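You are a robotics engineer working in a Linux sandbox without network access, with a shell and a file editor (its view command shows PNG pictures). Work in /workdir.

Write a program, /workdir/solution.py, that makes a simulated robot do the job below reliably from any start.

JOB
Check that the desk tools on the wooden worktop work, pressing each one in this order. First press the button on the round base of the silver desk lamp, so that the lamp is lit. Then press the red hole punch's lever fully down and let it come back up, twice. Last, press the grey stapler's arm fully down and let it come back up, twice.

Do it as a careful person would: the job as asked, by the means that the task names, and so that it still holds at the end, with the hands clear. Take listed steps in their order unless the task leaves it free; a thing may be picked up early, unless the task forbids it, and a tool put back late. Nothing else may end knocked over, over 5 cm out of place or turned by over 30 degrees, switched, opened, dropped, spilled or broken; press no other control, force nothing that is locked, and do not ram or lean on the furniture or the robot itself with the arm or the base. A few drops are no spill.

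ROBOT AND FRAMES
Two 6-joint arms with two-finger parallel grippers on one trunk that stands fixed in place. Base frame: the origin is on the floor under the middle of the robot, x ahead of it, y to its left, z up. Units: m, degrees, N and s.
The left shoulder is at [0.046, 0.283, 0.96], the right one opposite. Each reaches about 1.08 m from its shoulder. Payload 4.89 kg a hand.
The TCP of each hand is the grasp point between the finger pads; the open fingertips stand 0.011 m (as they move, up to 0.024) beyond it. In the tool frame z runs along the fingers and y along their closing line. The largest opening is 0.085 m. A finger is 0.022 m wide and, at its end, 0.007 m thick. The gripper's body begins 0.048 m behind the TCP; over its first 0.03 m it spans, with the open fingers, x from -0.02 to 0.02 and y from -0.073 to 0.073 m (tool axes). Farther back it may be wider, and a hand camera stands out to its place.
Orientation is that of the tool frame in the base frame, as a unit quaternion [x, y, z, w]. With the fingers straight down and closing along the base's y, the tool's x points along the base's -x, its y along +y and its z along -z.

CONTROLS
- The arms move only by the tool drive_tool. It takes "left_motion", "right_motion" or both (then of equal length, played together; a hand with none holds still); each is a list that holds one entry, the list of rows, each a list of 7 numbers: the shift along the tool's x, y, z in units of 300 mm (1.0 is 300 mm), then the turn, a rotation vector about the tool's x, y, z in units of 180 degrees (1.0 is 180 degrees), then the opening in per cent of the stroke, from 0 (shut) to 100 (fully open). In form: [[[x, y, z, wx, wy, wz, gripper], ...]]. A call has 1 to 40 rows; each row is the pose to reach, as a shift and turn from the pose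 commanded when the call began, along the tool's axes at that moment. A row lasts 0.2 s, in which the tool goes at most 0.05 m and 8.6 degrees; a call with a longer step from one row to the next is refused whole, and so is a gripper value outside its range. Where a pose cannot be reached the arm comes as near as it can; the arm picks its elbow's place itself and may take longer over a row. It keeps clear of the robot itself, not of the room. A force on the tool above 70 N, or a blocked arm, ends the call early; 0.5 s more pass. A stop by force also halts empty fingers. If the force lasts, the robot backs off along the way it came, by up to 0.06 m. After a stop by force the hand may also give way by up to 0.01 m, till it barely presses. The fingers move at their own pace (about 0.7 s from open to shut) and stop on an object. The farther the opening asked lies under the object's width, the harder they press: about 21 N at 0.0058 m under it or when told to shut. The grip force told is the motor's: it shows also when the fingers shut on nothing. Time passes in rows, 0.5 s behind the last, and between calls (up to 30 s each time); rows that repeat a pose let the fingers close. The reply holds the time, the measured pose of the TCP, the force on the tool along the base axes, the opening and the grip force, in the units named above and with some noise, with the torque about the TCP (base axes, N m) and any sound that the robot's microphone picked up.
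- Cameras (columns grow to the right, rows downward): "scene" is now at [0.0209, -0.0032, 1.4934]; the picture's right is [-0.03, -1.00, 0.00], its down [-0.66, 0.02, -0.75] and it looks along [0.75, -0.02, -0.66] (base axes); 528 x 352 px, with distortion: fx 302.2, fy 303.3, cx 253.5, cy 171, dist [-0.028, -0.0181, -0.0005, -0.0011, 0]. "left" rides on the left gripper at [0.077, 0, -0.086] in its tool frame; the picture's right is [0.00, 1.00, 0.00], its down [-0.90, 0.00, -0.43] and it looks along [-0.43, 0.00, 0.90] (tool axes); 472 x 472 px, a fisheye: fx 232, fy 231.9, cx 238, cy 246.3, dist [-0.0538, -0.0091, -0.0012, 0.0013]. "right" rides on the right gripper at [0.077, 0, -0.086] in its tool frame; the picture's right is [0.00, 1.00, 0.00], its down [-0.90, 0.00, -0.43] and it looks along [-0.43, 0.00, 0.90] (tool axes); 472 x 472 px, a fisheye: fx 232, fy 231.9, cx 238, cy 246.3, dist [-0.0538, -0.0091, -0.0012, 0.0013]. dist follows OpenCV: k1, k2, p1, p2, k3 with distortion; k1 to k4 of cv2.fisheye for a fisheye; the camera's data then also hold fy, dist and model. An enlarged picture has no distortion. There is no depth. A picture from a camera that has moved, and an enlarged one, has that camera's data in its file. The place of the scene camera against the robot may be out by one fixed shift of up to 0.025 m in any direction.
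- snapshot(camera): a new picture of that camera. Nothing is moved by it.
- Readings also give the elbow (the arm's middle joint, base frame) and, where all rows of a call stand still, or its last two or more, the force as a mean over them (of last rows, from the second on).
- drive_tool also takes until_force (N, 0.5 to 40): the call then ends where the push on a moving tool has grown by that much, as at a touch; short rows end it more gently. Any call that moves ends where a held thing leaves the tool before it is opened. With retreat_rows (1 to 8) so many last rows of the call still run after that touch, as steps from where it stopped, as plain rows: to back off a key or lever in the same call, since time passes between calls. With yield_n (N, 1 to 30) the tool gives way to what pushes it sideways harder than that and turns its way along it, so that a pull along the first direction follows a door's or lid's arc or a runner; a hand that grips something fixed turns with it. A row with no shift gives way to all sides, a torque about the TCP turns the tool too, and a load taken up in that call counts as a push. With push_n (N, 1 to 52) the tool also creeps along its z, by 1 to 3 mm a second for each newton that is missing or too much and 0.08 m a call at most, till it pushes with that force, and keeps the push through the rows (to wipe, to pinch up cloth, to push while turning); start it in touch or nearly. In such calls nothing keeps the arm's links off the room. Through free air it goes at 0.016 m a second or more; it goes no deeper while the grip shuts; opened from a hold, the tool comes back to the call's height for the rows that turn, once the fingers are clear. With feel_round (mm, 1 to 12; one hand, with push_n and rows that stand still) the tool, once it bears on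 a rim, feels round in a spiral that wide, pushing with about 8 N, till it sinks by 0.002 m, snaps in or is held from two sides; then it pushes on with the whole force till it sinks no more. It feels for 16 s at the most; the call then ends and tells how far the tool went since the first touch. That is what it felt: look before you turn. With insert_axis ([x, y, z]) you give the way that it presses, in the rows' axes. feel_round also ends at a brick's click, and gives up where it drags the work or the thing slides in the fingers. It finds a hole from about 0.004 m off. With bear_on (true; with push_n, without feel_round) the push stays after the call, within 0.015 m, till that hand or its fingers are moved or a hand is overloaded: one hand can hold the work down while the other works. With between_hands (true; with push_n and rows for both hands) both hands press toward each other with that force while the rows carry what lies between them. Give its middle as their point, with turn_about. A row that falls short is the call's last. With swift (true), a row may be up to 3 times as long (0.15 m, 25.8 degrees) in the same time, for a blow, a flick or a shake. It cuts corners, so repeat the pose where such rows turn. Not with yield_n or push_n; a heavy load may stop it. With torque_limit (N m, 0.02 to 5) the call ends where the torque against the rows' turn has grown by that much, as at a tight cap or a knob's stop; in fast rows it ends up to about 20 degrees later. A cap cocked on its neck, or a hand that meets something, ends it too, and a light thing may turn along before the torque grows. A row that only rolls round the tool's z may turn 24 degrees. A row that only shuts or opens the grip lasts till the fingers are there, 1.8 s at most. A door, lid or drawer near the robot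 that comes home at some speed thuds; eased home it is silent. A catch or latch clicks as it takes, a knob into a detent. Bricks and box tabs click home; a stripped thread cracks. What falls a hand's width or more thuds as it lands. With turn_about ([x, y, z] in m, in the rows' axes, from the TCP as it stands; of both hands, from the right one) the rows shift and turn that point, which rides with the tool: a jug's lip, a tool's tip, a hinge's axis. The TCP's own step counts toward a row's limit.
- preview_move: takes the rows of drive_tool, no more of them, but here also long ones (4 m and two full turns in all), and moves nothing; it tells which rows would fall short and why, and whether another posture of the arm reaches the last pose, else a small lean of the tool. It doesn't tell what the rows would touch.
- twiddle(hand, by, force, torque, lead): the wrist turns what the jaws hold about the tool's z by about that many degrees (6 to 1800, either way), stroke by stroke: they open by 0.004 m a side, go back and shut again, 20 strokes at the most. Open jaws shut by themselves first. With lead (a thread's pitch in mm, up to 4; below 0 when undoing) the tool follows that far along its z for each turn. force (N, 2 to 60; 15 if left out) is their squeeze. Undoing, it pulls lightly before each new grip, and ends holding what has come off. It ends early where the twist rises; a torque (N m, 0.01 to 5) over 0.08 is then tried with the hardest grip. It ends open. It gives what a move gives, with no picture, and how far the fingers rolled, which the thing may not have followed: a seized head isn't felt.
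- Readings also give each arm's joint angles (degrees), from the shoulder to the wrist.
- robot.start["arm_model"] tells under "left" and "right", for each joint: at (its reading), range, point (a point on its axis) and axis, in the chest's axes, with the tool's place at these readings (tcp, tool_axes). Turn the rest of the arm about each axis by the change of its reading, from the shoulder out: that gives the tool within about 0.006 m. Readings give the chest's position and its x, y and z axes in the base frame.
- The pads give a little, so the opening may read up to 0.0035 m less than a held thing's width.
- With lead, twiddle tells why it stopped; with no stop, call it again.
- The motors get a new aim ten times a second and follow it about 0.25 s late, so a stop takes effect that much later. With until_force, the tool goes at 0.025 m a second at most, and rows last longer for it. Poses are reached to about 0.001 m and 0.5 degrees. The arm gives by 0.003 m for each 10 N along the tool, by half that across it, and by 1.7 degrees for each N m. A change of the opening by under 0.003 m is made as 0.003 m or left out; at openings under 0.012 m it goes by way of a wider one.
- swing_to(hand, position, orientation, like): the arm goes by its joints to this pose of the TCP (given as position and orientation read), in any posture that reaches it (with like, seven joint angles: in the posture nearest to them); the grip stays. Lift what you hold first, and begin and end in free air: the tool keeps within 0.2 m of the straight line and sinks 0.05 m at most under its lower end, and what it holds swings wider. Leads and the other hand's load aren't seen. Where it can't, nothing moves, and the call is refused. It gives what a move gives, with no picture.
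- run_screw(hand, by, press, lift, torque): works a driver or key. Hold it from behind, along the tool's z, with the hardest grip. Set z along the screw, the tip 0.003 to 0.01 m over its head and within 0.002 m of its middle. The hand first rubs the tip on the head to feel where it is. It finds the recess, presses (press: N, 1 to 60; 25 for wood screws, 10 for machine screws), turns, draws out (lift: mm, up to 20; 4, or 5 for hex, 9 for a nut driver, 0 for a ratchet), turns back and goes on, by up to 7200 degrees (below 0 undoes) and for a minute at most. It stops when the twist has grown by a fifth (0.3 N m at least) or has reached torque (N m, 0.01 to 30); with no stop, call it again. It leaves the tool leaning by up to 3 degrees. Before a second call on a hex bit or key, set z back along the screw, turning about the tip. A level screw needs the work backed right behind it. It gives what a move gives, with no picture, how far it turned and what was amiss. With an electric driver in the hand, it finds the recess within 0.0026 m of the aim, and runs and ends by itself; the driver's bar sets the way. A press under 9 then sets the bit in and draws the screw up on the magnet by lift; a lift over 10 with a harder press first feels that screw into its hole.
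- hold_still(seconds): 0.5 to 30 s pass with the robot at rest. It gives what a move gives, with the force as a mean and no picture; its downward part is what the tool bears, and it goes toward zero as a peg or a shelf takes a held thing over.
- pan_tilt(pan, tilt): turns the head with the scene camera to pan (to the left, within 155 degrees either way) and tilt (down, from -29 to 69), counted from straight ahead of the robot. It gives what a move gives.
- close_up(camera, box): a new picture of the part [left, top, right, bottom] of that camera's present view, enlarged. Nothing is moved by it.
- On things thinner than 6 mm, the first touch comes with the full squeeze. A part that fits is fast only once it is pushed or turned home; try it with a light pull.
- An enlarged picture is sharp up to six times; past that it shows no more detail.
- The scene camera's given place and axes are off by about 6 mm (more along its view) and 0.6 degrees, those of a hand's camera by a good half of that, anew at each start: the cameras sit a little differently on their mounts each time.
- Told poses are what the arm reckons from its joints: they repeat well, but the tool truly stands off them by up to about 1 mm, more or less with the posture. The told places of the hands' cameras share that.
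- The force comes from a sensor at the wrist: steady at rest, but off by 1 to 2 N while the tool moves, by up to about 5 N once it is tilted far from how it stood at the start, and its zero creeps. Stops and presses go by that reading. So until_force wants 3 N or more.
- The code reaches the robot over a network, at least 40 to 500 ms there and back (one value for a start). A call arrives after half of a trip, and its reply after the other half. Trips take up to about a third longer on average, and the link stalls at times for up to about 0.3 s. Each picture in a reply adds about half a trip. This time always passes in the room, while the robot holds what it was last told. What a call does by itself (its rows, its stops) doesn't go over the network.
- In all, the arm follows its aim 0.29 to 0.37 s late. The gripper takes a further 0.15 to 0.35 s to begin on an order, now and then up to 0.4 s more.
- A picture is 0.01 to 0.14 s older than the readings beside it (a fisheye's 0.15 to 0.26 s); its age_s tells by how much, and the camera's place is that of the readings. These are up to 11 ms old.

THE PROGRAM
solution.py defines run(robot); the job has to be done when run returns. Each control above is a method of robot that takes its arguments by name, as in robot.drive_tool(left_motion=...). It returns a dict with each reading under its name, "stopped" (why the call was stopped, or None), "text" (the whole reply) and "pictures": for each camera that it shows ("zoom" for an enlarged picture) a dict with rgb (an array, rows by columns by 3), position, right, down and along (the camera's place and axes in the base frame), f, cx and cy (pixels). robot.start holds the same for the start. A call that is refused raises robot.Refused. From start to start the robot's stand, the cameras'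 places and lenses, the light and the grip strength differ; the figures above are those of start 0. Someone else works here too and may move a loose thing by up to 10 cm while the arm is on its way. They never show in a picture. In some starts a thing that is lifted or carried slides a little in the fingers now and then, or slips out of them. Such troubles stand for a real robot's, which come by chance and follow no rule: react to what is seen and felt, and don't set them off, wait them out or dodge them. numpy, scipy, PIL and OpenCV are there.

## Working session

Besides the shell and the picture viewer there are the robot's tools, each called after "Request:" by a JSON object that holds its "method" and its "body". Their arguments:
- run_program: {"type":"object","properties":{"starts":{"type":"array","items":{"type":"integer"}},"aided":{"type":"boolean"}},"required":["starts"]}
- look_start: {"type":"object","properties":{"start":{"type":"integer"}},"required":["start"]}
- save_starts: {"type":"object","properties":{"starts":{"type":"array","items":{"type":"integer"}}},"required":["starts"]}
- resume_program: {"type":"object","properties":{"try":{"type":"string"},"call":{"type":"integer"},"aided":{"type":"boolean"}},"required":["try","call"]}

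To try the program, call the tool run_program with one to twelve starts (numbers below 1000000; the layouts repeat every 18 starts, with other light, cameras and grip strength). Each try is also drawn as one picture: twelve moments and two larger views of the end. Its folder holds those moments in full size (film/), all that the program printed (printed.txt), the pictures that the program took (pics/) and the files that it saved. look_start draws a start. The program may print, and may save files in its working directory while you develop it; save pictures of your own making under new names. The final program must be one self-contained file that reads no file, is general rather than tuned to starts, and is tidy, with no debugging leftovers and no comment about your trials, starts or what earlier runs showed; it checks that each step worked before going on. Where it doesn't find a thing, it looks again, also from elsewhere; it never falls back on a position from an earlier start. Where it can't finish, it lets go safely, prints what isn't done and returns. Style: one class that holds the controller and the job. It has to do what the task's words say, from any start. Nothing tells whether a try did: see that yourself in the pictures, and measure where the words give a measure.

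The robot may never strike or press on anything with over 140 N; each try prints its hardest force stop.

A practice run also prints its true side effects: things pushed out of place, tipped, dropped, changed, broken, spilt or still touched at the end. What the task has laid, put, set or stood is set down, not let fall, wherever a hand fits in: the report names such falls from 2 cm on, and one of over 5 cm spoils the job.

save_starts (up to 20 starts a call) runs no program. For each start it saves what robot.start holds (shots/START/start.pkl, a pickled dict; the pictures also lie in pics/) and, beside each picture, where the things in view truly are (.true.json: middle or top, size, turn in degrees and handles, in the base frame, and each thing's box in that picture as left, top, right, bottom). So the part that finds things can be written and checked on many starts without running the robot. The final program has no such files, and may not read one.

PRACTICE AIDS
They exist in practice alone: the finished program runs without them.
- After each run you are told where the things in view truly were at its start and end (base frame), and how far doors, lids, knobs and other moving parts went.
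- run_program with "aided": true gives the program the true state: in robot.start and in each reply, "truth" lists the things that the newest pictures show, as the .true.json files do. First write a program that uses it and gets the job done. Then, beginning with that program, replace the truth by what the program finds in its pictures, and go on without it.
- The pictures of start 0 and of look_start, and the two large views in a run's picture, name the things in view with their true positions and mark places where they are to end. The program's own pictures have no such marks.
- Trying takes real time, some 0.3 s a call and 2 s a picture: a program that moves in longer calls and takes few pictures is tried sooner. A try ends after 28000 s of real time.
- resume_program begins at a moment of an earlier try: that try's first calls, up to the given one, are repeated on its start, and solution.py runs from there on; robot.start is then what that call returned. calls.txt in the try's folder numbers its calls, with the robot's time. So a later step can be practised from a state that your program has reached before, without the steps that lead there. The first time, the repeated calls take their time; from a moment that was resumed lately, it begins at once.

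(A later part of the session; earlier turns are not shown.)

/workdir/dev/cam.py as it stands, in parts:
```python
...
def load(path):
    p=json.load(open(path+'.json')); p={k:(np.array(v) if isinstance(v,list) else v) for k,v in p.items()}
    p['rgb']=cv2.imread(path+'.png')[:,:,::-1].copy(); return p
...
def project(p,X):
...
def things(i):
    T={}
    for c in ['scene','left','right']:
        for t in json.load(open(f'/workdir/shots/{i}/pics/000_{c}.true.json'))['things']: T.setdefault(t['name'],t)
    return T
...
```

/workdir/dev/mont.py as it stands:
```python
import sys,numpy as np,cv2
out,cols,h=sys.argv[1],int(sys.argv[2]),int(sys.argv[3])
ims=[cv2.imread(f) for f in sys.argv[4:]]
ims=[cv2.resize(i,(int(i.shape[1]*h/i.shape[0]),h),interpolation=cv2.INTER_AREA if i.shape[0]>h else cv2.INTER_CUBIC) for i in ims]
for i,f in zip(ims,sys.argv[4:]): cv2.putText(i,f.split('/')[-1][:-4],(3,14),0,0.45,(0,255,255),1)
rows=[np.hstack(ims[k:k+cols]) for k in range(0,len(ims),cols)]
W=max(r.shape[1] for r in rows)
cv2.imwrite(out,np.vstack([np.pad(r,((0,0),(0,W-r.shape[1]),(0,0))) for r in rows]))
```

```bash
cd /workdir; head -48 runs/003_start0/printed.txt | sed 's/stopped in row.*got \[/STOP [/' | cut -c1-150; ls runs/003_start0/pics/*.png | xargs -n1 basename | tr '\n' ' '; cd runs/003_start0/pics; python3 /workdir/dev/mont.py /workdir/dev/m.png 5 330 $(ls *left.png *right.png | tail -n +3); python3 /workdir/dev/mont.py /workdir/dev/m2.png 3 300 $(ls *scene.png)
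```

```text
hover 6.1 [0.5832, -0.1812, 0.9513] [-1.4, -0.1, -0.7] None 0.0 -0.0 None []
touch 10.8 [0.5836, -0.1813, 0.9196] [-0.2, 0.6, 1.7] None 0.0 0.0006 STOP ['heard: click', "stopped in row 19 (right hand): the force on the tool cha
expected tcp [ 0.58282918 -0.18203012  0.92140019]
0 12.2 [0.5836, -0.1813, 0.9194] [0.2, -0.3, 2.2] [-0.01, 0.07, 2.05] 0.0 0.0008 None []
1 13.6 [0.5837, -0.1815, 0.9187] [0.3, 0.0, 3.3] [0.08, 0.16, 3.11] 0.0 0.0016 None []
2 15.0 [0.5837, -0.1815, 0.9183] [-0.3, 0.2, 4.1] [-0.14, 0.18, 3.98] 0.0 0.002 None []
3 16.4 [0.5837, -0.1815, 0.9182] [-1.0, 0.3, 7.0] [-0.67, -0.02, 6.68] 0.0 0.002 None []
4 17.7 [0.5836, -0.1815, 0.9182] [-1.1, 0.0, 9.1] [-1.0, -0.16, 8.77] 0.0 0.002 None []
5 19.1 [0.5837, -0.1816, 0.9181] [-1.3, -0.2, 11.1] [-1.32, -0.34, 10.87] 0.0 0.002 None []
6 20.5 [0.5837, -0.1816, 0.9181] [-1.2, -0.4, 11.3] [-1.35, -0.35, 11.17] 0.0 0.002 None []
7 21.8 [0.5837, -0.1816, 0.918] [-1.7, -0.5, 13.2] [-1.64, -0.46, 13.25] 0.0 0.002 None []
8 23.2 [0.5837, -0.1816, 0.918] [-1.6, -0.5, 15.4] [-1.92, -0.55, 15.39] 0.0 0.002 None []
9 24.6 [0.5836, -0.1816, 0.918] [-1.9, -0.6, 17.6] [-2.12, -0.7, 17.55] 0.0 0.002 None []
10 26.0 [0.5836, -0.1816, 0.9179] [-2.2, -1.0, 19.8] [-2.33, -0.79, 19.7] 0.0 0.002 None []
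11 27.4 [0.5836, -0.1816, 0.9179] [-2.5, -1.0, 22.1] [-2.54, -0.81, 21.9] 0.0 0.002 None []
12 28.7 [0.5836, -0.1816, 0.9179] [-2.9, -0.7, 24.0] [-2.72, -1.0, 24.06] 0.0 0.002 None []
13 30.1 [0.5835, -0.1816, 0.9179] [-2.8, -1.1, 26.2] [-2.76, -1.12, 26.37] 0.0 0.002 None []
up 31.5 [0.5833, -0.1815, 0.9353] [-1.0, 0.0, -1.3] None 0.0 -0.0 None []
hover 39.3 [0.4933, 0.0651, 0.998] [0.4, 0.1, 1.4] None 0.0 -0.0 None []
expected tcp [0.4931996  0.06444151 0.96812129]
touch 43.6 [0.4934, 0.0648, 0.9673] [1.0, 0.9, 2.9] None 0.0 -0.0 STOP ["stopped in row 17 (left hand): the force on the tool changed by as much as wa
0 45.0 [0.4938, 0.0649, 0.9668] [-0.6, -1.2, 5.0] [-0.53, -0.87, 5.13] 0.0 0.4 None []
1 46.4 [0.4941, 0.0655, 0.9656] [-0.6, -0.6, 5.7] [-0.92, -0.44, 5.8] 0.0 1.3 None []
2 47.8 [0.4945, 0.066, 0.9643] [-1.8, -1.0, 6.9] [-1.68, -1.28, 6.71] 0.0 2.3 None []
3 49.2 [0.4953, 0.0669, 0.9627] [-2.8, 0.1, 7.8] [-2.98, 0.18, 8.17] 0.0 3.5 None []
4 50.5 [0.4963, 0.0677, 0.9615] [-1.5, -1.5, 9.3] [-1.87, -1.58, 8.99] 0.0 4.3 None []
5 51.9 [0.4967, 0.0681, 0.9602] [-2.4, -1.0, 10.0] [-2.32, -0.79, 9.72] 0.0 5.5 None []
6 53.3 [0.4972, 0.0687, 0.9591] [-2.9, -0.8, 10.3] [-2.6, -0.85, 10.26] 0.0 6.2 None []
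7 54.7 [0.4977, 0.069, 0.9575] [-3.4, -1.0, 12.0] [-3.17, -0.86, 11.91] 0.0 7.4 None []
8 56.0 [0.4981, 0.0697, 0.9565] [-2.4, -1.2, 12.7] [-2.74, -1.16, 12.58] 0.0 8.2 None []
9 57.4 [0.4987, 0.0703, 0.9549] [-2.7, -0.6, 14.1] [-3.12, -0.34, 14.27] 0.0 9.4 None []
10 58.8 [0.4993, 0.0705, 0.9541] [-3.2, -0.8, 15.5] [-3.16, -0.64, 15.06] 0.0 10.2 None []
11 60.2 [0.4998, 0.0711, 0.9525] [-4.0, -1.4, 16.0] [-3.7, -1.33, 16.03] 0.0 11.4 None []
12 61.5 [0.5, 0.0717, 0.9506] [-4.0, -0.9, 17.4] [-3.9, -1.2, 17.31] 0.0 12.8 None []
13 62.9 [0.5008, 0.0721, 0.9492] [-4.4, -0.5, 18.2] [-4.45, -0.95, 18.2] 0.0 13.9 None []
14 64.3 [0.501, 0.0726, 0.9482] [-5.2, -0.3, 19.3] [-4.98, -0.35, 19.58] 0.0 14.7 None []
15 65.7 [0.5017, 0.0728, 0.9464] [-5.2, -0.8, 20.9] [-5.25, -0.75, 20.89] 0.0 16.0 None ['heard: thud']
16 67.0 [0.5017, 0.0729, 0.9462] [-6.6, -1.1, 26.6] [-6.58, -1.21, 26.18] 0.0 16.0 None []
17 68.4 [0.5017, 0.0729, 0.9462] [-7.0, -0.8, 29.2] [-6.95, -1.12, 29.02] 0.0 16.0 None []
18 69.8 [0.5017, 0.073, 0.9461] [-7.4, -0.9, 33.5] [-7.45, -0.86, 33.54] 0.0 16.0 None []
19 71.2 [0.5018, 0.073, 0.9461] [-8.6, -1.1, 38.2] [-7.76, -2.09, 37.93] 0.0 16.0 None []
20 72.5 [0.5028, 0.0739, 0.9465] [-8.6, -1.2, 43.0] [-8.87, -1.09, 42.92] 0.0 16.0 None []
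21 73.9 [0.5025, 0.0737, 0.9464] [-9.8, -1.4, 46.7] [-9.72, -1.24, 47.08] 0.0 16.0 None []
22 75.3 [0.5035, 0.0749, 0.9464] [-9.3, 0.0, 52.0] [-9.28, -0.15, 51.66] 0.0 16.0 None []
up 78.9 [0.4937, 0.0636, 0.985] [0.6, 1.3, 0.8] None 0.0 -0.0 None []
hover 84.6 [0.5907, 0.1016, 0.9812] [0.9, 0.2, 0.4] None 0.0 -0.0 None []
expected tcp [0.59106575 0.10221525 0.95093113]
touch 88.8 [0.5908, 0.1018, 0.9535] [0.9, 0.8, 1.3] None 0.0 -0.0 STOP ["stopped in row 16 (left hand): the force on the tool changed by as much as wa
000_left.png 000_right.png 000_scene.png 002_right.png 003_scene.png 005_right.png 007_right.png 008_scene.png 009_left.png 029_right.png 030_scene.png 032_right.png 033_scene.png 034_left.png 036_right.png 038_scene.png 040_left.png 042_left.png 043_scene.png 074_left.png 075_scene.png 077_left.png 080_left.png 082_left.png 084_left.png 085_scene.png 113_left.png 114_scene.png 116_left.png 118_left.png 
```

View /workdir/dev/m.png

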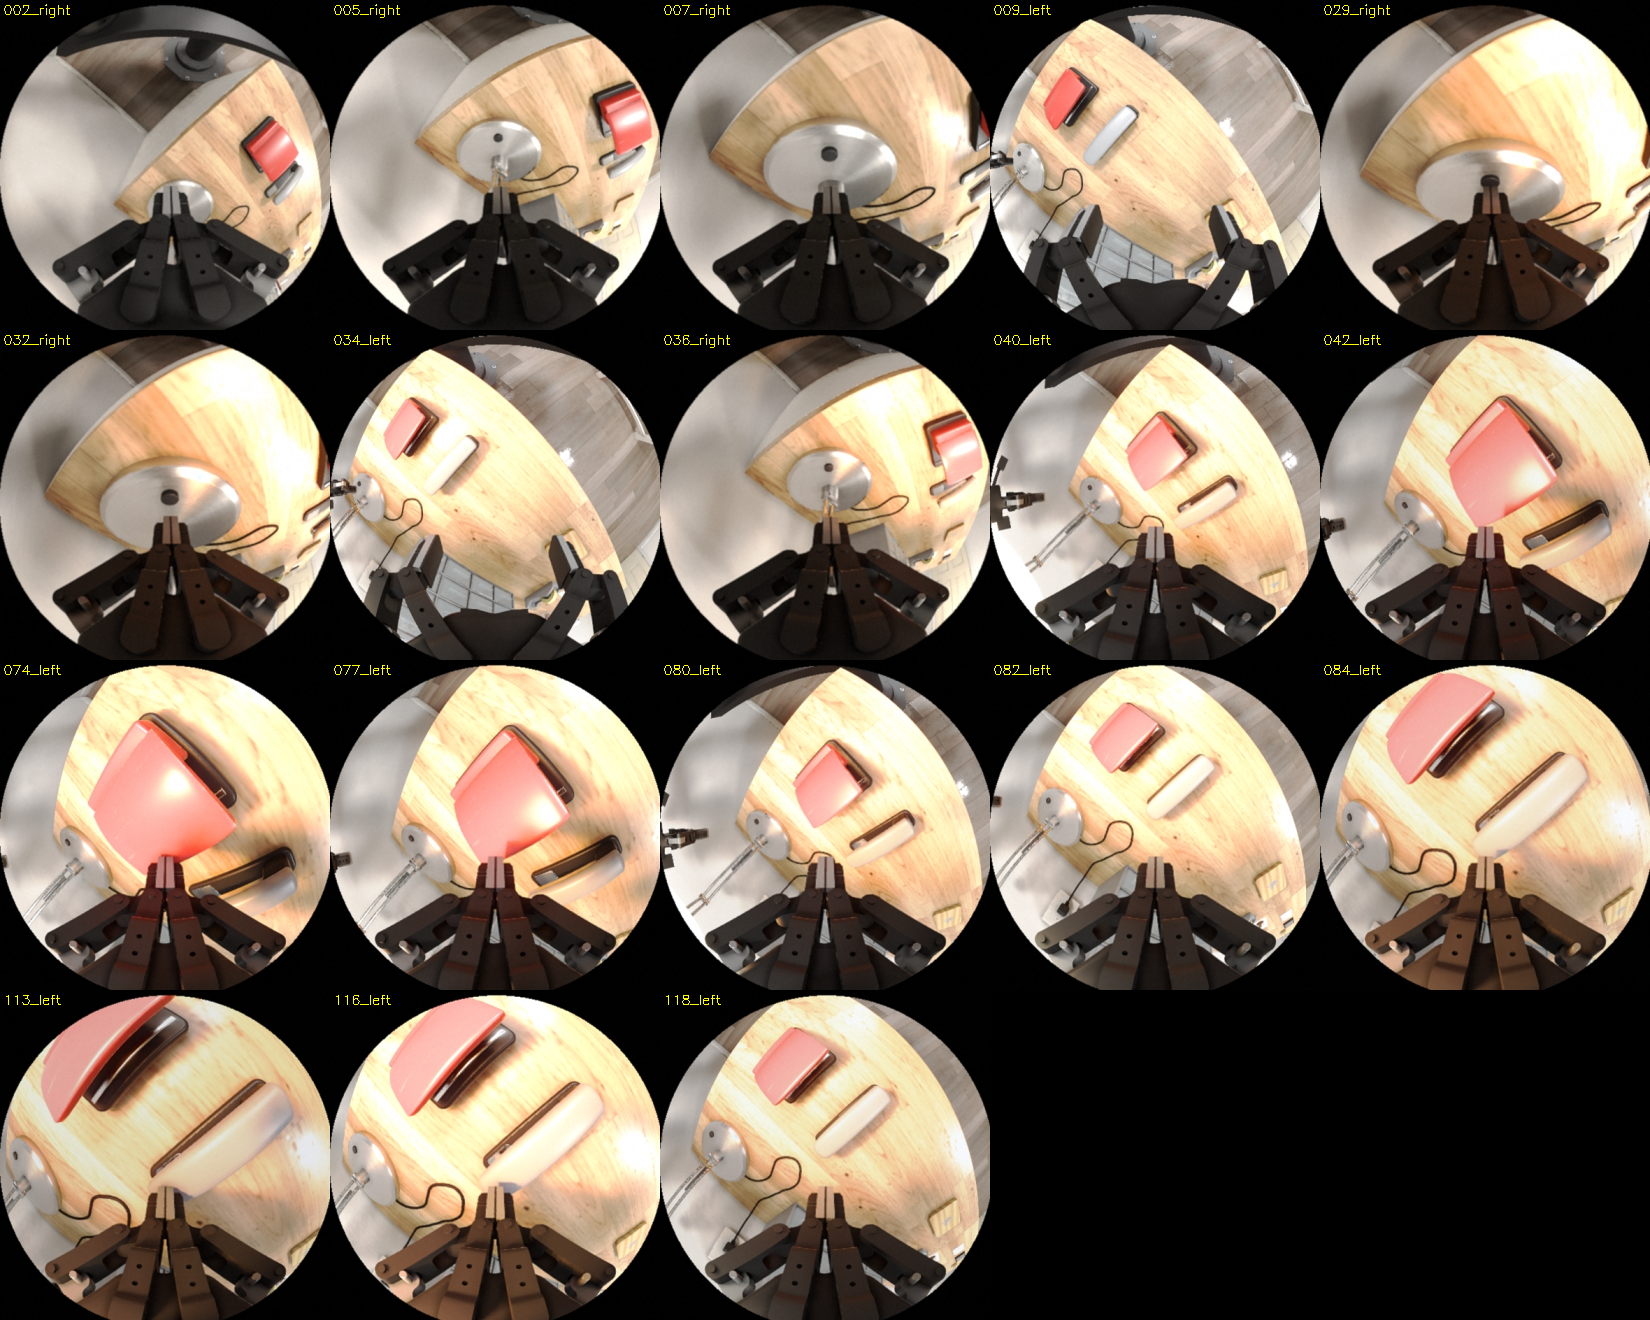

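View /workdir/dev/m2.png

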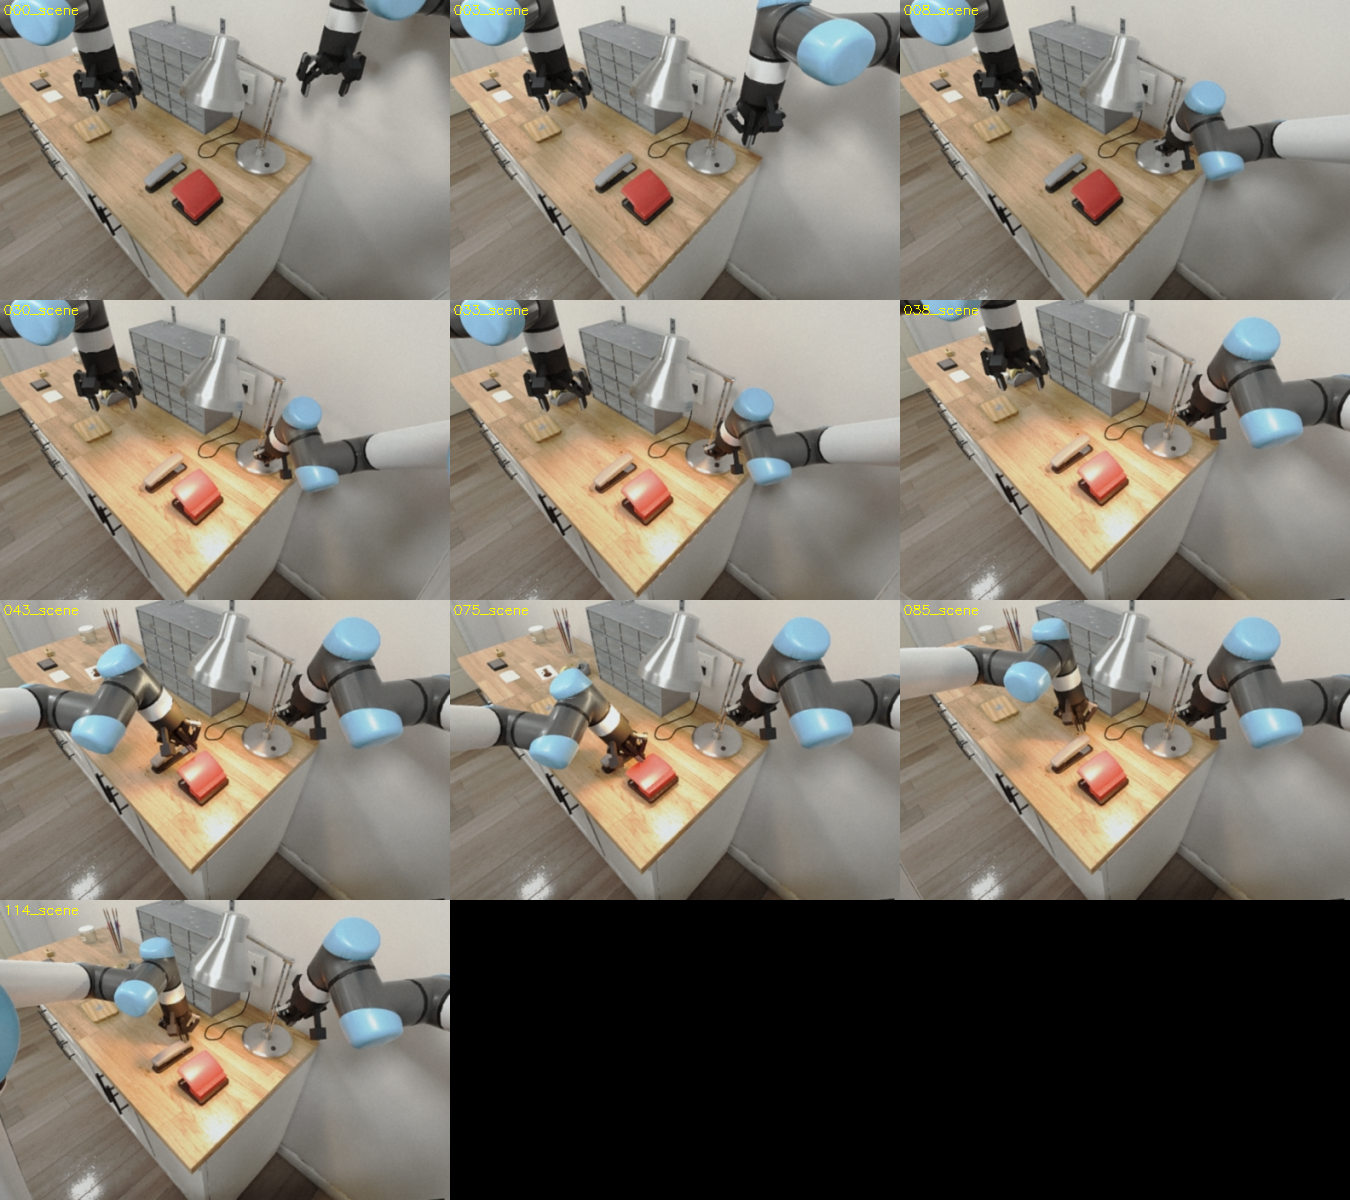

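```bash
cd /workdir
cat > dev/arm_part.py <<'E'
import numpy as np
from scipy.spatial import cKDTree
from scipy.spatial.transform import Rotation
UP=np.array([0,0,1.])
DOWN=np.diag([-1.,1,-1])
def spin(v): return Rotation.from_rotvec(v).as_matrix()
def chain(a,b,r):
    n=int(np.ceil(np.linalg.norm(np.subtract(b,a))/(0.7*r)))+1
    return np.c_[np.linspace(a,b,n),np.full(n,r)]
E
python3 - <<'E'
import sys; sys.path.insert(0,'/workdir/dev')
from cam import *
for f in ['082_left','084_left','116_left','038_scene','009_left']:
    p=load('/workdir/runs/003_start0/pics/'+f)
    pts=np.array([[0.558,0.135,0.924],[0.58,0.113,0.927],[0.535,0.158,0.917],[0.60,0.17,0.87],[0.52,0.11,0.87],[0.47,0.045,0.935]])
    px=project(p,pts).round().astype(int)
    print(f,[tuple(map(int,p['rgb'][y-1:y+2,x-1:x+2].mean((0,1)))) for x,y in px])
E
```

```text
082_left [(254, 254, 234), (254, 253, 228), (255, 255, 243), (251, 197, 155), (254, 253, 225), (254, 187, 178)]
084_left [(244, 232, 208), (242, 230, 200), (243, 231, 208), (221, 166, 133), (245, 236, 188), (245, 172, 163)]
116_left [(255, 253, 225), (255, 250, 216), (254, 251, 223), (253, 193, 152), (254, 252, 199), (254, 188, 180)]
038_scene [(228, 209, 179), (226, 205, 170), (213, 185, 156), (222, 202, 173), (223, 166, 145), (227, 207, 181)]
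009_left [(223, 223, 226), (214, 215, 218), (241, 242, 245), (254, 223, 180), (246, 206, 170), (254, 120, 110)]
```

```bash
cd /workdir; rm dev/arm_part.py; cat > dev/p0_head.py <<'E'
"""Check the desk tools: light the lamp, then work the hole punch and the stapler twice each."""
import itertools

import cv2
import numpy as np
from scipy import ndimage
from scipy.spatial import cKDTree
from scipy.spatial.transform import Rotation

UP = np.array([0.0, 0.0, 1.0])
FINGERS_DOWN = np.diag([-1.0, 1.0, -1.0])
HANDS = ("left", "right")
SIDE = {"left": 1.0, "right": -1.0}


def unit(v):
    return v / (np.linalg.norm(v, axis=-1, keepdims=True) + 1e-12)


def spin(rotation_vector):
    return Rotation.from_rotvec(rotation_vector).as_matrix()


def ring(centre, radius, axis=UP, count=32):
    """Points of a circle about an axis that lies in the x-z plane."""
    angles = np.linspace(0, 2 * np.pi, count, endpoint=False)[:, None]
    across = np.array([0.0, 1.0, 0.0])
    return np.add(centre, radius * (np.cos(angles) * np.cross(across, unit(np.asarray(axis))) + np.sin(angles) * across))


def beads(start, end, radius):
    """Spheres (x, y, z, radius) that together cover a rod."""
    count = int(np.linalg.norm(np.subtract(end, start)) / (0.7 * radius)) + 2
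    return np.c_[np.linspace(start, end, count), np.full(count, radius)]


E
cat > dev/p1_shapes.py <<'E'
TOOLS = {
    "desk lamp": {
        "spot": (0.024, 0.046, 0.025), "travel": 0.002, "drift": 0.0,
        "bulk": np.vstack([beads((0, 0, 0.02), (-0.04, 0, 0.29), 0.016), beads((-0.04, 0, 0.29), (0.16, 0, 0.42), 0.016),
                           beads((0.185, 0, 0.43), (0.195, 0, 0.39), 0.04), beads((0.2, 0, 0.36), (0.21, 0, 0.33), 0.08),
                           np.c_[ring((0, 0, 0), 0.065, count=16), np.full(16, 0.02)]]),
    },
    "hole punch": {
        "spot": (0.037, 0.0, 0.072), "travel": 0.021, "drift": 0.40,
        "bulk": np.vstack([beads((x, -0.035, z), (x, 0.035, z), 0.028) for x, z in ((-0.03, 0.02), (0, 0.035), (0.03, 0.045))]),
    },
    "stapler": {
        "spot": (0.040, 0.0, 0.057), "travel": 0.017, "drift": 0.24,
        "bulk": beads((-0.055, 0, 0.022), (0.055, 0, 0.036), 0.024),
    },
}

E
cat > dev/p2_core.py <<'E'
# The shut hand in its tool frame, as spheres: the fingers first, then knuckles, camera and wrist.
FINGER_BEADS = beads((0, 0, 0.009), (0, 0, -0.02), 0.015)
HAND_BEADS = np.vstack([FINGER_BEADS, beads((0, -0.018, -0.04), (0, 0.018, -0.04), 0.022),
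                        beads((0, -0.04, -0.07), (0, 0.04, -0.07), 0.028),
                        beads((0.08, 0, -0.097), (0.04, 0, -0.125), 0.028),
                        beads((0, 0, -0.095), (0, 0, -0.265), 0.045)])
FINGERTIP = np.array([0.011, 0.007, 0.024])  # half width, half thickness and reach of the shut fingers

MARGIN = 0.04          # m of free air that the planner tries to keep round the arm
LEAST_GAP = 0.005      # m under which a plan is not used
STAND_OFF = 0.11       # m back along the fingers, where the hand stops to look
HOVER = 0.03           # m over the spot, where it looks once more
TOUCH_FORCE = 4.0      # N
MOST_FORCE = 55.0      # N
STROKES = 2
ATTEMPTS = 4


class DeskToolCheck:
    """Finds the three tools in the pictures, plans the arms round the lamp and presses by feel."""

    def __init__(self, robot):
        self.robot = robot
        self.state = dict(robot.start)
        self.arms = {hand: self.read_arm(hand) for hand in HANDS}
        self.places = {}            # tool -> x, y, heading
        self.worktop = None         # its height
        self.room = None            # map of the distance to walls and unknown things
        self.scene_shift = np.zeros(3)
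        self.lamp_lit = False
        self.strokes = {"hole punch": 0, "stapler": 0}
        self.busy_hand = None

    # ------------------------------------------------------------------ the job

    def run(self):
        try:
            self.survey()
            self.light_lamp()
            for name in self.strokes:
                self.work_lever(name)
        except (RuntimeError, self.robot.Refused) as trouble:
            print(f"Stopped: {trouble}")
        try:
            self.clear_hand()
        except (RuntimeError, self.robot.Refused) as trouble:
            print(f"The hand is not parked: {trouble}")
        missing = [] if self.lamp_lit else ["the desk lamp is not lit"]
        missing += [f"the {name} got {done} of {STROKES} full strokes" for name, done in self.strokes.items()
                    if done < STROKES]
        print("Not done: " + "; ".join(missing) if missing else "Done: lamp lit, hole punch and stapler pressed twice.")

    def light_lamp(self):
        for _ in range(ATTEMPTS):
            hand = self.approach("desk lamp")
            before = self.picture("scene")
            self.press_button(hand)
            gain = self.light_gain(before, self.picture("scene"))
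            print(f"desk lamp: the light under the shade changed by a factor of {gain:.2f}")
            if gain > 1.12:
                self.lamp_lit = True
                return
        raise RuntimeError("the desk lamp does not light")

    def work_lever(self, name):
        for _ in range(ATTEMPTS):
            hand = self.approach(name)
            while self.strokes[name] < STROKES and self.stroke(hand, name):
                self.strokes[name] += 1
            if self.strokes[name] == STROKES:
                return
        raise RuntimeError(f"the {name} could not be pressed fully down")

    def approach(self, name):
        """Brings a fingertip just over the tool's pressing spot and follows the tool if it is moved meanwhile."""
        for _ in range(2 * ATTEMPTS):
            self.track(name)
            planned = self.places[name].copy()
            hand, axes = self.choose_posture(name)
            if self.busy_hand not in (None, hand):
                self.clear_hand()
            self.busy_hand = hand
            for back, up in ((STAND_OFF, HOVER), (0.0, HOVER)):
                goal = self.pressing_position(name, axes) - back * axes[:, 2] + up * UP
                if not self.travel(hand, goal, axes):
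                    break
                self.track(name, hand)
                if self.moved(name, planned) > 0.015:
                    break
            else:
                self.move(hand, [(self.pressing_position(name, axes) + HOVER * UP, axes)])
                return hand
        raise RuntimeError(f"the hand did not get to the {name}")

    def clear_hand(self):
        """Draws the working hand back to its own side of the robot, well over the worktop."""
        hand = self.busy_hand
        if hand is None:
            return
        shoulder = self.arms[hand]["point"][1]
        position, axes = self.pose(hand)
        self.move(hand, [(position + 0.02 * UP - 0.03 * axes[:, 2], axes)])
        rest = np.array([shoulder[0] + 0.36, shoulder[1], self.worktop + 0.22])
        if not self.travel(hand, rest, FINGERS_DOWN):
            raise RuntimeError(f"the {hand} hand met something on its way back")
        self.busy_hand = None

    # ------------------------------------------------------------------ pressing by feel

    def press_button(self, hand):
        """One push on the lamp's button, till it clicks or yields no more."""
        start, axes = self.pose(hand)
        zero = self.weigh(hand)
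        if self.touch(hand, HOVER + 0.012):
            while not self.heard("click") and self.push(hand) - zero < 45.0:
                level = self.pose(hand)[0][2]
                self.nudge(hand, -0.002 * UP)
                self.trace(hand, "button")
                if self.pose(hand)[0][2] < start[2] - HOVER - 0.015:
                    break
            self.nudge(hand, -0.002 * UP)
            self.trace(hand, "button")
        self.nudge(hand, 0.025 * UP)
        self.move(hand, [(start, axes)])

    def stroke(self, hand, name):
        """Presses a lever down to its stop and lets it rise again. Tells whether it went all the way."""
        tool = TOOLS[name]
        hover, axes = self.pose(hand)
        forward = tool["drift"] * self.heading(name)
        seen_top = self.pressing_position(name, axes)[2]
        zero = self.weigh(hand)
        if not self.touch(hand, hover[2] - seen_top + 0.012):
            self.move(hand, [(hover, axes)])
            return False
        top = self.pose(hand)[0]
        print("seen top", seen_top, "felt", top[2])
        self.trace(hand, name)
        step, sunk, force, at_stop = 0.8 * tool["travel"], 0.0, 0.0, False
        lead = 0.5 * step
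        while not at_stop and force < MOST_FORCE and sunk < tool["travel"] + 0.008:
            self.nudge(hand, lead * forward - step * UP)
            self.trace(hand, name)
            lead = top[2] - self.pose(hand)[0][2] - sunk
            rise = self.push(hand) - zero - force
            sunk, force, step = sunk + lead, force + rise, 0.003
            at_stop = lead < 0.0005 and rise > 3.0 and sunk > 0.75 * tool["travel"]
        slack = force / 2200.0
        self.nudge(hand, (slack + sunk - 0.006) * UP - (sunk - 0.004) * forward)
        self.trace(hand, name)
        carried = self.push(hand)
        self.nudge(hand, 0.02 * UP)
        self.move(hand, [(hover, axes)])
        carried -= self.weigh(hand)
        print(f"{name}: down by {1000 * sunk:.1f} mm with {force:.0f} N, followed the finger up with {carried:.1f} N")
        return at_stop

    def touch(self, hand, reach):
        """Lowers the fingertip till it meets something, by the given reach at most."""
        position, axes = self.pose(hand)
        self.move(hand, [(position - reach * UP, axes)], step=0.002, until_force=TOUCH_FORCE)
        return self.state["stopped"] is not None

    def nudge(self, hand, shift):
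        """A slow shift of the commanded pose, then a rest in which the force is averaged."""
        position, axes = self.pose(hand)
        self.move(hand, [(position + shift, axes)], step=0.004, rest=2)

    def weigh(self, hand):
        self.call("hold_still", seconds=0.5)
        return self.push(hand)

    def push(self, hand):
        return self.state[f"{hand}_mean force"][2]

    def heard(self, sound):
        return any(line.startswith("heard") and sound in line for line in self.state["text"].splitlines())

    # ------------------------------------------------------------------ driving the arms

    def call(self, control, **arguments):
        reply = getattr(self.robot, control)(**arguments)
        for hand in HANDS:
            if f"{hand}_ft_force" in reply:
                self.state[f"{hand}_mean force"] = reply[f"{hand}_ft_force"]
        self.state.update(reply)
        return reply

    def pose(self, hand):
        return (np.array(self.state[f"{hand}_position"]),
                Rotation.from_quat(self.state[f"{hand}_orientation"]).as_matrix())

    @staticmethod
    def between(poses, step):
        """Poses along straight lines through the given ones, the first left out."""
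        positions, turns = [], []
        for (p0, a0), (p1, a1) in zip(poses, poses[1:]):
            turn = Rotation.from_matrix(a1 @ a0.T).as_rotvec()
            count = int(max(np.linalg.norm(p1 - p0) / step, np.linalg.norm(turn) / np.radians(5))) + 1
            parts = np.arange(1, count + 1)[:, None] / count
            positions.append(p0 + parts * (p1 - p0))
            turns.append(spin(parts * turn) @ a0)
        return np.vstack(positions), np.vstack(turns)

    def move(self, hand, poses, step=0.025, rest=0, **options):
        """Drives the shut hand through the poses. Tells whether it went on unhindered."""
        positions, turns = self.between([self.pose(hand), *poses], step)
        for first in range(0, len(positions), 36):
            origin, axes = self.pose(hand)
            shifts = (positions[first:first + 36] - origin) @ axes / 0.3
            rolls = Rotation.from_matrix(axes.T @ turns[first:first + 36]).as_rotvec() / np.pi
            rows = np.c_[shifts, rolls, np.zeros(len(shifts))].tolist()
            if self.call("drive_tool", **{f"{hand}_motion": [rows + rows[-1:] * rest]}, **options)["stopped"]:
                return False
        return True

    def travel(self, hand, position, axes):
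        """Goes round the obstacles to a pose. Tells whether it arrived; backs off if it met something."""
        start = self.pose(hand)
        if self.state[f"{hand}_gripper_width"] > 0.005:
            self.move(hand, [start], rest=3)
        if not self.move(hand, self.choose_path(hand, (position, axes))):
            here, turn = self.pose(hand)
            self.move(hand, [(here + 0.03 * unit(start[0] - here), turn)])
            return False
        return np.linalg.norm(self.pose(hand)[0] - position) < 0.008

    # ------------------------------------------------------------------ planning

    def read_arm(self, hand):
        """The arm's joints in the base frame, and spheres that cover each of its links."""
        model = self.state["arm_model"][hand]
        chest, turn = np.array(self.state["chest position"]), np.array(self.state["chest axes"])
        point, axis = np.array(model["point"]) @ turn + chest, unit(np.array(model["axis"]) @ turn)
        tcp, tool = np.array(model["tcp"]) @ turn + chest, (np.array(model["tool_axes"]) @ turn).T
        elbow = point[3] + axis[3] * (axis[3] @ (point[1] - point[3]))
        wrist = point[5] + axis[5] * (axis[5] @ (point[6] - point[5]))
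        links = {6: np.c_[HAND_BEADS[:, :3] @ tool.T + tcp, HAND_BEADS[:, 3]],
                 5: beads(point[5] + 0.02 * unit(point[5] - wrist), wrist, 0.045),
                 4: beads(point[4] + 0.02 * unit(point[4] - point[5]), point[5], 0.045),
                 3: beads(point[3], point[4], 0.05),
                 1: np.vstack([beads(point[1], elbow, 0.06), beads(elbow, point[3], 0.06)])}
        return {"point": point, "axis": axis, "at": np.radians(model["at"]), "range": np.radians(model["range"]),
                "tcp": tcp, "tool": tool, "links": links}

    def joints(self, hand):
        return np.radians(self.state[f"{hand}_joint angles"])[None]

    def link_frames(self, hand, joints):
        """For many postures at once, the turn and shift of each link from the arm model's posture."""
        arm = self.arms[hand]
        turn, shift, frames = np.tile(np.eye(3), (len(joints), 1, 1)), np.zeros((len(joints), 3)), []
        for point, axis, angles in zip(arm["point"], arm["axis"], (joints - arm["at"]).T):
            own = spin(angles[:, None] * axis)
            shift = shift + np.einsum("nij,nj->ni", turn, point - own @ point)
            turn = turn @ own
            frames.append((turn, shift))
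        return frames

    def reach(self, hand, positions, turns):
        """Joint angles for many tool poses, on from the present posture, and which of the poses they reach."""
        arm = self.arms[hand]
        joints = np.repeat(self.joints(hand), len(positions), axis=0)
        for _ in range(16):
            frames = self.link_frames(hand, joints)
            tcp = frames[-1][0] @ arm["tcp"] + frames[-1][1]
            twist = Rotation.from_matrix(turns @ (frames[-1][0] @ arm["tool"]).transpose(0, 2, 1)).as_rotvec()
            error = np.c_[positions - tcp, 0.3 * twist]
            columns = [np.c_[np.cross(turn @ axis, tcp - turn @ point - shift), 0.3 * turn @ axis]
                       for (turn, shift), point, axis in zip(frames, arm["point"], arm["axis"])]
            jacobian = np.stack(columns, axis=1)
            change = np.linalg.solve(jacobian @ jacobian.transpose(0, 2, 1) + 1e-3 * np.eye(7),
                                     jacobian @ error[:, :, None])[:, :, 0]
            change *= np.minimum(1.0, 0.35 / (np.abs(change).max(axis=1, keepdims=True) + 1e-9))
            joints = np.clip(joints + change, *arm["range"].T)
        wrist_bent = np.abs(np.sin(joints[:, 5])) > 0.4
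        return joints, wrist_bent & (np.linalg.norm(error, axis=1) < 0.002)

    def body(self, hand, joints):
        """The arm's spheres (posture, sphere, x y z radius), the fingers first."""
        frames, parts = self.link_frames(hand, joints), []
        for link, spheres in self.arms[hand]["links"].items():
            turn, shift = frames[link]
            centres = spheres[:, :3] @ turn.transpose(0, 2, 1) + shift[:, None]
            parts.append(np.dstack([centres, np.tile(spheres[:, 3], (len(joints), 1))]))
        return np.concatenate(parts, axis=1)

    def bulk(self, name):
        spheres = TOOLS[name]["bulk"]
        return np.c_[self.placed(spheres[:, :3], self.places[name]), spheres[:, 3]]

    def gaps(self, hand, positions, turns, pressing=None):
        """For each tool pose, the arm's least distance from known obstacles, and a cost for being near any."""
        joints, reached = self.reach(hand, positions, turns)
        body = self.body(hand, joints)
        centres, radii = body[..., :3], body[..., 3]
        gap = centres[..., 2] - self.worktop - radii
        obstacles = {name: self.bulk(name) for name in self.places}
        if self.busy_hand in (None, hand):
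            other = HANDS[hand == "left"]
            obstacles[other] = self.body(other, self.joints(other))[0]
        for name, spheres in obstacles.items():
            distances, nearest = cKDTree(spheres[:, :3]).query(centres, k=4)
            near = (distances - spheres[nearest, 3]).min(axis=-1) - radii
            if name == pressing:
                near[:, :len(FINGER_BEADS)] = MARGIN
            gap = np.minimum(gap, near)
        if pressing:
            gap = gap[:, len(FINGER_BEADS):]
        least = np.where(reached, gap.min(axis=1), -1.0)
        crowding = np.clip(1 - gap / MARGIN, 0, None) ** 2
        unknown = np.clip(1 - (self.room_distance(centres) - radii) / MARGIN, 0, 2) ** 2
        return least, crowding.max(axis=1) + 0.1 * crowding.sum(axis=1) + 0.5 * unknown.max(axis=1)

    def pressing_position(self, name, axes):
        """Where the TCP stands when the lowest part of the fingertip lies on the tool's pressing spot."""
        lowest = np.clip(-axes[..., 2, :] / 0.12, -1, 1) * FINGERTIP
        return self.placed(np.array(TOOLS[name]["spot"]), self.places[name]) - np.einsum("...ij,...j->...i", axes, lowest)

    def choose_posture(self, name):
        """The hand and the most upright lean of it that press a tool with the arm clear of everything else."""
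        leans = [(0, 0), *itertools.product(range(8, 57, 8), range(0, 360, 30))]
        tilt, bearing, roll = np.radians([(*lean, r) for lean in leans for r in range(-60, 61, 20)]).T
        hinges = np.c_[-np.sin(bearing), np.cos(bearing), np.zeros(len(tilt))]
        turns = spin(tilt[:, None] * hinges) @ spin(roll[:, None] * UP) @ FINGERS_DOWN
        spots = self.pressing_position(name, turns)
        askew = np.abs(turns[:, :, 2] @ np.cross(UP, self.heading(name)))
        choices = []
        for hand in HANDS:
            cost = 1.5 * tilt ** 2 + 0.5 * tilt + 0.1 * roll ** 2 + TOOLS[name].get("narrow", 0) * askew
            cost += 0.15 * (hand != self.busy_hand) - 2.0 * SIDE[hand] * spots[:, 1]
            for offset in (-TOOLS[name]["travel"] * UP, HOVER * UP, HOVER * UP - STAND_OFF * turns[:, :, 2]):
                least, crowding = self.gaps(hand, spots + offset, turns, pressing=name)
                cost = np.where(least < LEAST_GAP, np.inf, cost + 0.5 * crowding)
            choices.append((cost.min(), hand, turns[cost.argmin()]))
            self.note(name, hand, cost.min(), np.degrees([tilt, bearing, roll])[:, cost.argmin()])
        cost, hand, axes = min(choices, key=lambda choice: choice[0])
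        if not np.isfinite(cost):
            raise RuntimeError(f"there is no room to press the {name}")
        return hand, axes

    def choose_path(self, hand, goal):
        """The straight way to a pose if it is clear, else the best detour on the robot's side."""
        start = self.pose(hand)
        ends, end_crowding = self.gaps(hand, *map(np.array, zip(start, goal)))
        detours = [np.array([-back, SIDE[hand] * out, up]) for back, out, up in
                   itertools.product((0.0, 0.06, 0.13), (0.0, 0.06, 0.13), (0.0, 0.06))][1:]
        paths = [[goal]] + [[(start[0] + d, start[1]), goal] for d in detours]
        paths += [[(goal[0] + d, goal[1]), goal] for d in detours]
        paths += [[(start[0] + d, start[1]), (goal[0] + d, goal[1]), goal] for d in detours]
        best, best_cost = None, np.inf
        for path in paths:
            least, crowding = self.gaps(hand, *self.between([start, *path], 0.015))
            excess = crowding.max() - end_crowding.max()
            cost = 3 * excess + 0.05 * crowding.sum() + 0.01 * len(least)
            if least.min() >= min(LEAST_GAP, ends[0] - 0.002) and cost < best_cost:
                best, best_cost = path, cost
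                self.note("path", len(path), ends, least.min(), excess)
                if len(path) == 1 and excess < 0.05:
                    break
        if best is None:
            raise RuntimeError(f"there is no clear way for the {hand} arm")
        return best

    # ------------------------------------------------------------------ where the tools are

    def placed(self, points, place):
        """Points of a tool's own frame in the base frame."""
        return points @ spin(place[2] * UP).T + (place[0], place[1], self.worktop)

    def heading(self, name):
        return spin(self.places[name][2] * UP)[:, 0]

    def moved(self, name, earlier):
        """How far the tool lies from an earlier place, at its middle or at its pressing spot."""
        points = np.array([(0, 0, 0), TOOLS[name]["spot"]])
        return np.linalg.norm(self.placed(points, self.places[name]) - self.placed(points, earlier), axis=1).max()

    def picture(self, camera):
        return self.call("snapshot", camera=camera)["pictures"][camera]

E
cat > dev/p9_aided.py <<'E'
    # dev: truth-fed perception that collects pictures
    def note(self,*a): print('   #',*[np.round(x,3) if isinstance(x,(float,np.ndarray)) else x for x in a])
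    def trace(self,hand,tag):
        s=self.state
        print('   .',tag,s['t'],s[hand+'_position'],s[hand+'_mean force'],[self.T[n]['now'] for n in ('desk lamp switch','hole punch lever','stapler arm')],[l for l in s['text'].splitlines() if l.startswith('heard')])
    def room_distance(self,c): return np.full(c.shape[:-1],1.0)
    def light_gain(self,a,b):
        self.data.append(dict(kind='light',views=[a,b],places=dict(self.places)))
        return 2.0
    def from_truth(self):
        T=self.T; self.worktop=0.87
        y=np.radians(T['desk lamp']['yaw']-90); d=np.array([np.cos(y),np.sin(y)]); e=np.array([-d[1],d[0]])
        self.places['desk lamp']=np.r_[np.array(T['desk lamp switch']['centre'][:2])-0.024*d-0.046*e,y]
        for n,l,off in (('hole punch','hole punch lever',0.029),('stapler','stapler arm',0.059)):
            a=T[l]['axis']; y=np.arctan2(-a[0],a[1])
            self.places[n]=np.r_[np.array(T[l]['pivot'][:2])+off*np.array([np.cos(y),np.sin(y)]),y]
    def survey(self):
        self.T={}; self.data=[]
        for t in self.state['truth']: self.T[t['name']]=t
        old=self.call
        def call(c,**k):
            r=old(c,**k)
            for t in r.get('truth',[]): self.T[t['name']]=t
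            return r
        self.call=call
        self.from_truth()
        self.call('pan_tilt',pan=0,tilt=46)
    def track(self,name,hand=None):
        import sys; 
        self.picture('scene'); self.from_truth()
        sc=self.state['pictures']['scene']
        c=(self.placed(np.array([0,0,0.03]),self.places[name])-sc['position'])@np.array([sc['right'],sc['down'],sc['along']]).T
        u,v=sc['cx']+sc['f']*c[0]/c[2],sc['cy']+sc['f']*c[1]/c[2]
        views={'scene':sc,'zoom':self.call('close_up',camera='scene',box=[int(u-84),int(v-56),int(u+84),int(v+56)])['pictures']['zoom']}
        for h in HANDS: views[h]=self.picture(h)
        old=dict(self.places); self.from_truth()
        for n in old:
            if self.moved(n,old[n])>0.004: print('MOVED',n,old[n],self.places[n],self.state['t'])
        self.data.append(dict(kind='track',name=name,hand=hand,views=views,places=dict(self.places),lit=self.lamp_lit,state={k:v for k,v in self.state.items() if k not in('pictures','truth')}))


def run(robot):
    import pickle
    job=DeskToolCheck(robot); job.run()
    pickle.dump(job.data,open('data.pkl','wb'))
E
cat dev/p0_head.py dev/p1_shapes.py dev/p2_core.py dev/p9_aided.py > solution.py
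cat > dev/dry.py <<'E'
import sys,time; sys.path[:0]=['dev','.']
from cam import *
import solution as S
class R: pass
for i in map(int,sys.argv[1:]):
    r=R(); r.start=start(i); j=S.DeskToolCheck(r); j.T=things(i); j.from_truth()
    print('start',i)
    for h in S.HANDS:
        p,a=j.pose(h); print(h,j.gaps(h,p[None],a[None]))
    for n in S.TOOLS:
        t=time.time(); h,a=j.choose_posture(n); t1=time.time()
        j.choose_path(h,(j.pressing_position(n,a)-0.11*a[:,2]+0.03*S.UP,a)); print(round(t1-t,1),round(time.time()-t1,1))
E
python3 dev/dry.py 0 7 14
```

```text
start 0
left (array([0.03]), array([0.06875]))
right (array([0.03]), array([0.06875]))
   # desk lamp left 2.674 [ 56. 180.  40.]
   # desk lamp right 0.291 [ 16. 180.   0.]
   # path 1 [0.03 0.03] 0.03 0.0
0.6 0.0
   # hole punch left 0.854 [ 24.  90. -60.]
   # hole punch right 1.763 [ 40. 180. -20.]
   # path 1 [0.03 0.03] 0.03 0.0
0.6 0.0
   # stapler left 0.213 [ 8. 30.  0.]
   # stapler right inf [  0.   0. -60.]
   # path 1 [0.03 0.03] 0.03 0.0
0.6 0.0
start 7
left (array([0.0299]), array([0.07013188]))
right (array([0.0299]), array([0.07047664]))
   # desk lamp left 2.657 [ 56. 180.  40.]
   # desk lamp right 0.362 [ 16. 180.   0.]
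   # path 1 [0.03 0.03] 0.03 0.001
0.6 0.0
   # hole punch left 0.785 [ 24.  90. -60.]
   # hole punch right 2.017 [ 40. 180. -40.]
   # path 1 [0.03 0.03] 0.023 0.139
   # path 2 [0.03 0.03] 0.025 0.095
   # path 2 [0.03 0.03] 0.03 -0.0
   # path 2 [0.03 0.03] 0.03 0.0
0.6 0.5
   # stapler left 0.144 [ 8. 30.  0.]
   # stapler right inf [  0.   0. -60.]
   # path 1 [0.03 0.03] 0.017 0.309
   # path 2 [0.03 0.03] 0.02 0.203
   # path 2 [0.03 0.03] 0.03 0.0
   # path 2 [0.03 0.03] 0.03 0.0
   # path 2 [0.03 0.03] 0.03 0.0
   # path 2 [0.03 0.03] 0.03 0.0
0.6 0.5
start 14
left (array([0.03]), array([0.06875]))
right (array([0.03]), array([0.07222717]))
   # desk lamp left 2.774 [ 56. 180.  60.]
   # desk lamp right 0.221 [ 16. 180.   0.]
   # path 1 [0.03 0.03] 0.03 0.002
0.6 0.0
   # hole punch left 0.924 [ 24.  90. -60.]
   # hole punch right 1.708 [ 40. 180. -20.]
   # path 1 [0.03 0.03] 0.03 0.0
0.6 0.0
   # stapler left 0.283 [ 8. 30.  0.]
   # stapler right inf [  0.   0. -60.]
   # path 1 [0.03 0.03] 0.03 0.0
0.6 0.0
```

```bash
cd /workdir; sed -i 's/1: np.vstack(\[beads(point\[1\], elbow, 0.06)/1: np.vstack([beads(0.5 * (point[1] + elbow), elbow, 0.06)/' dev/p2_core.py; cat dev/p0_head.py dev/p1_shapes.py dev/p2_core.py dev/p9_aided.py > solution.py
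```

```text
(no output)
```

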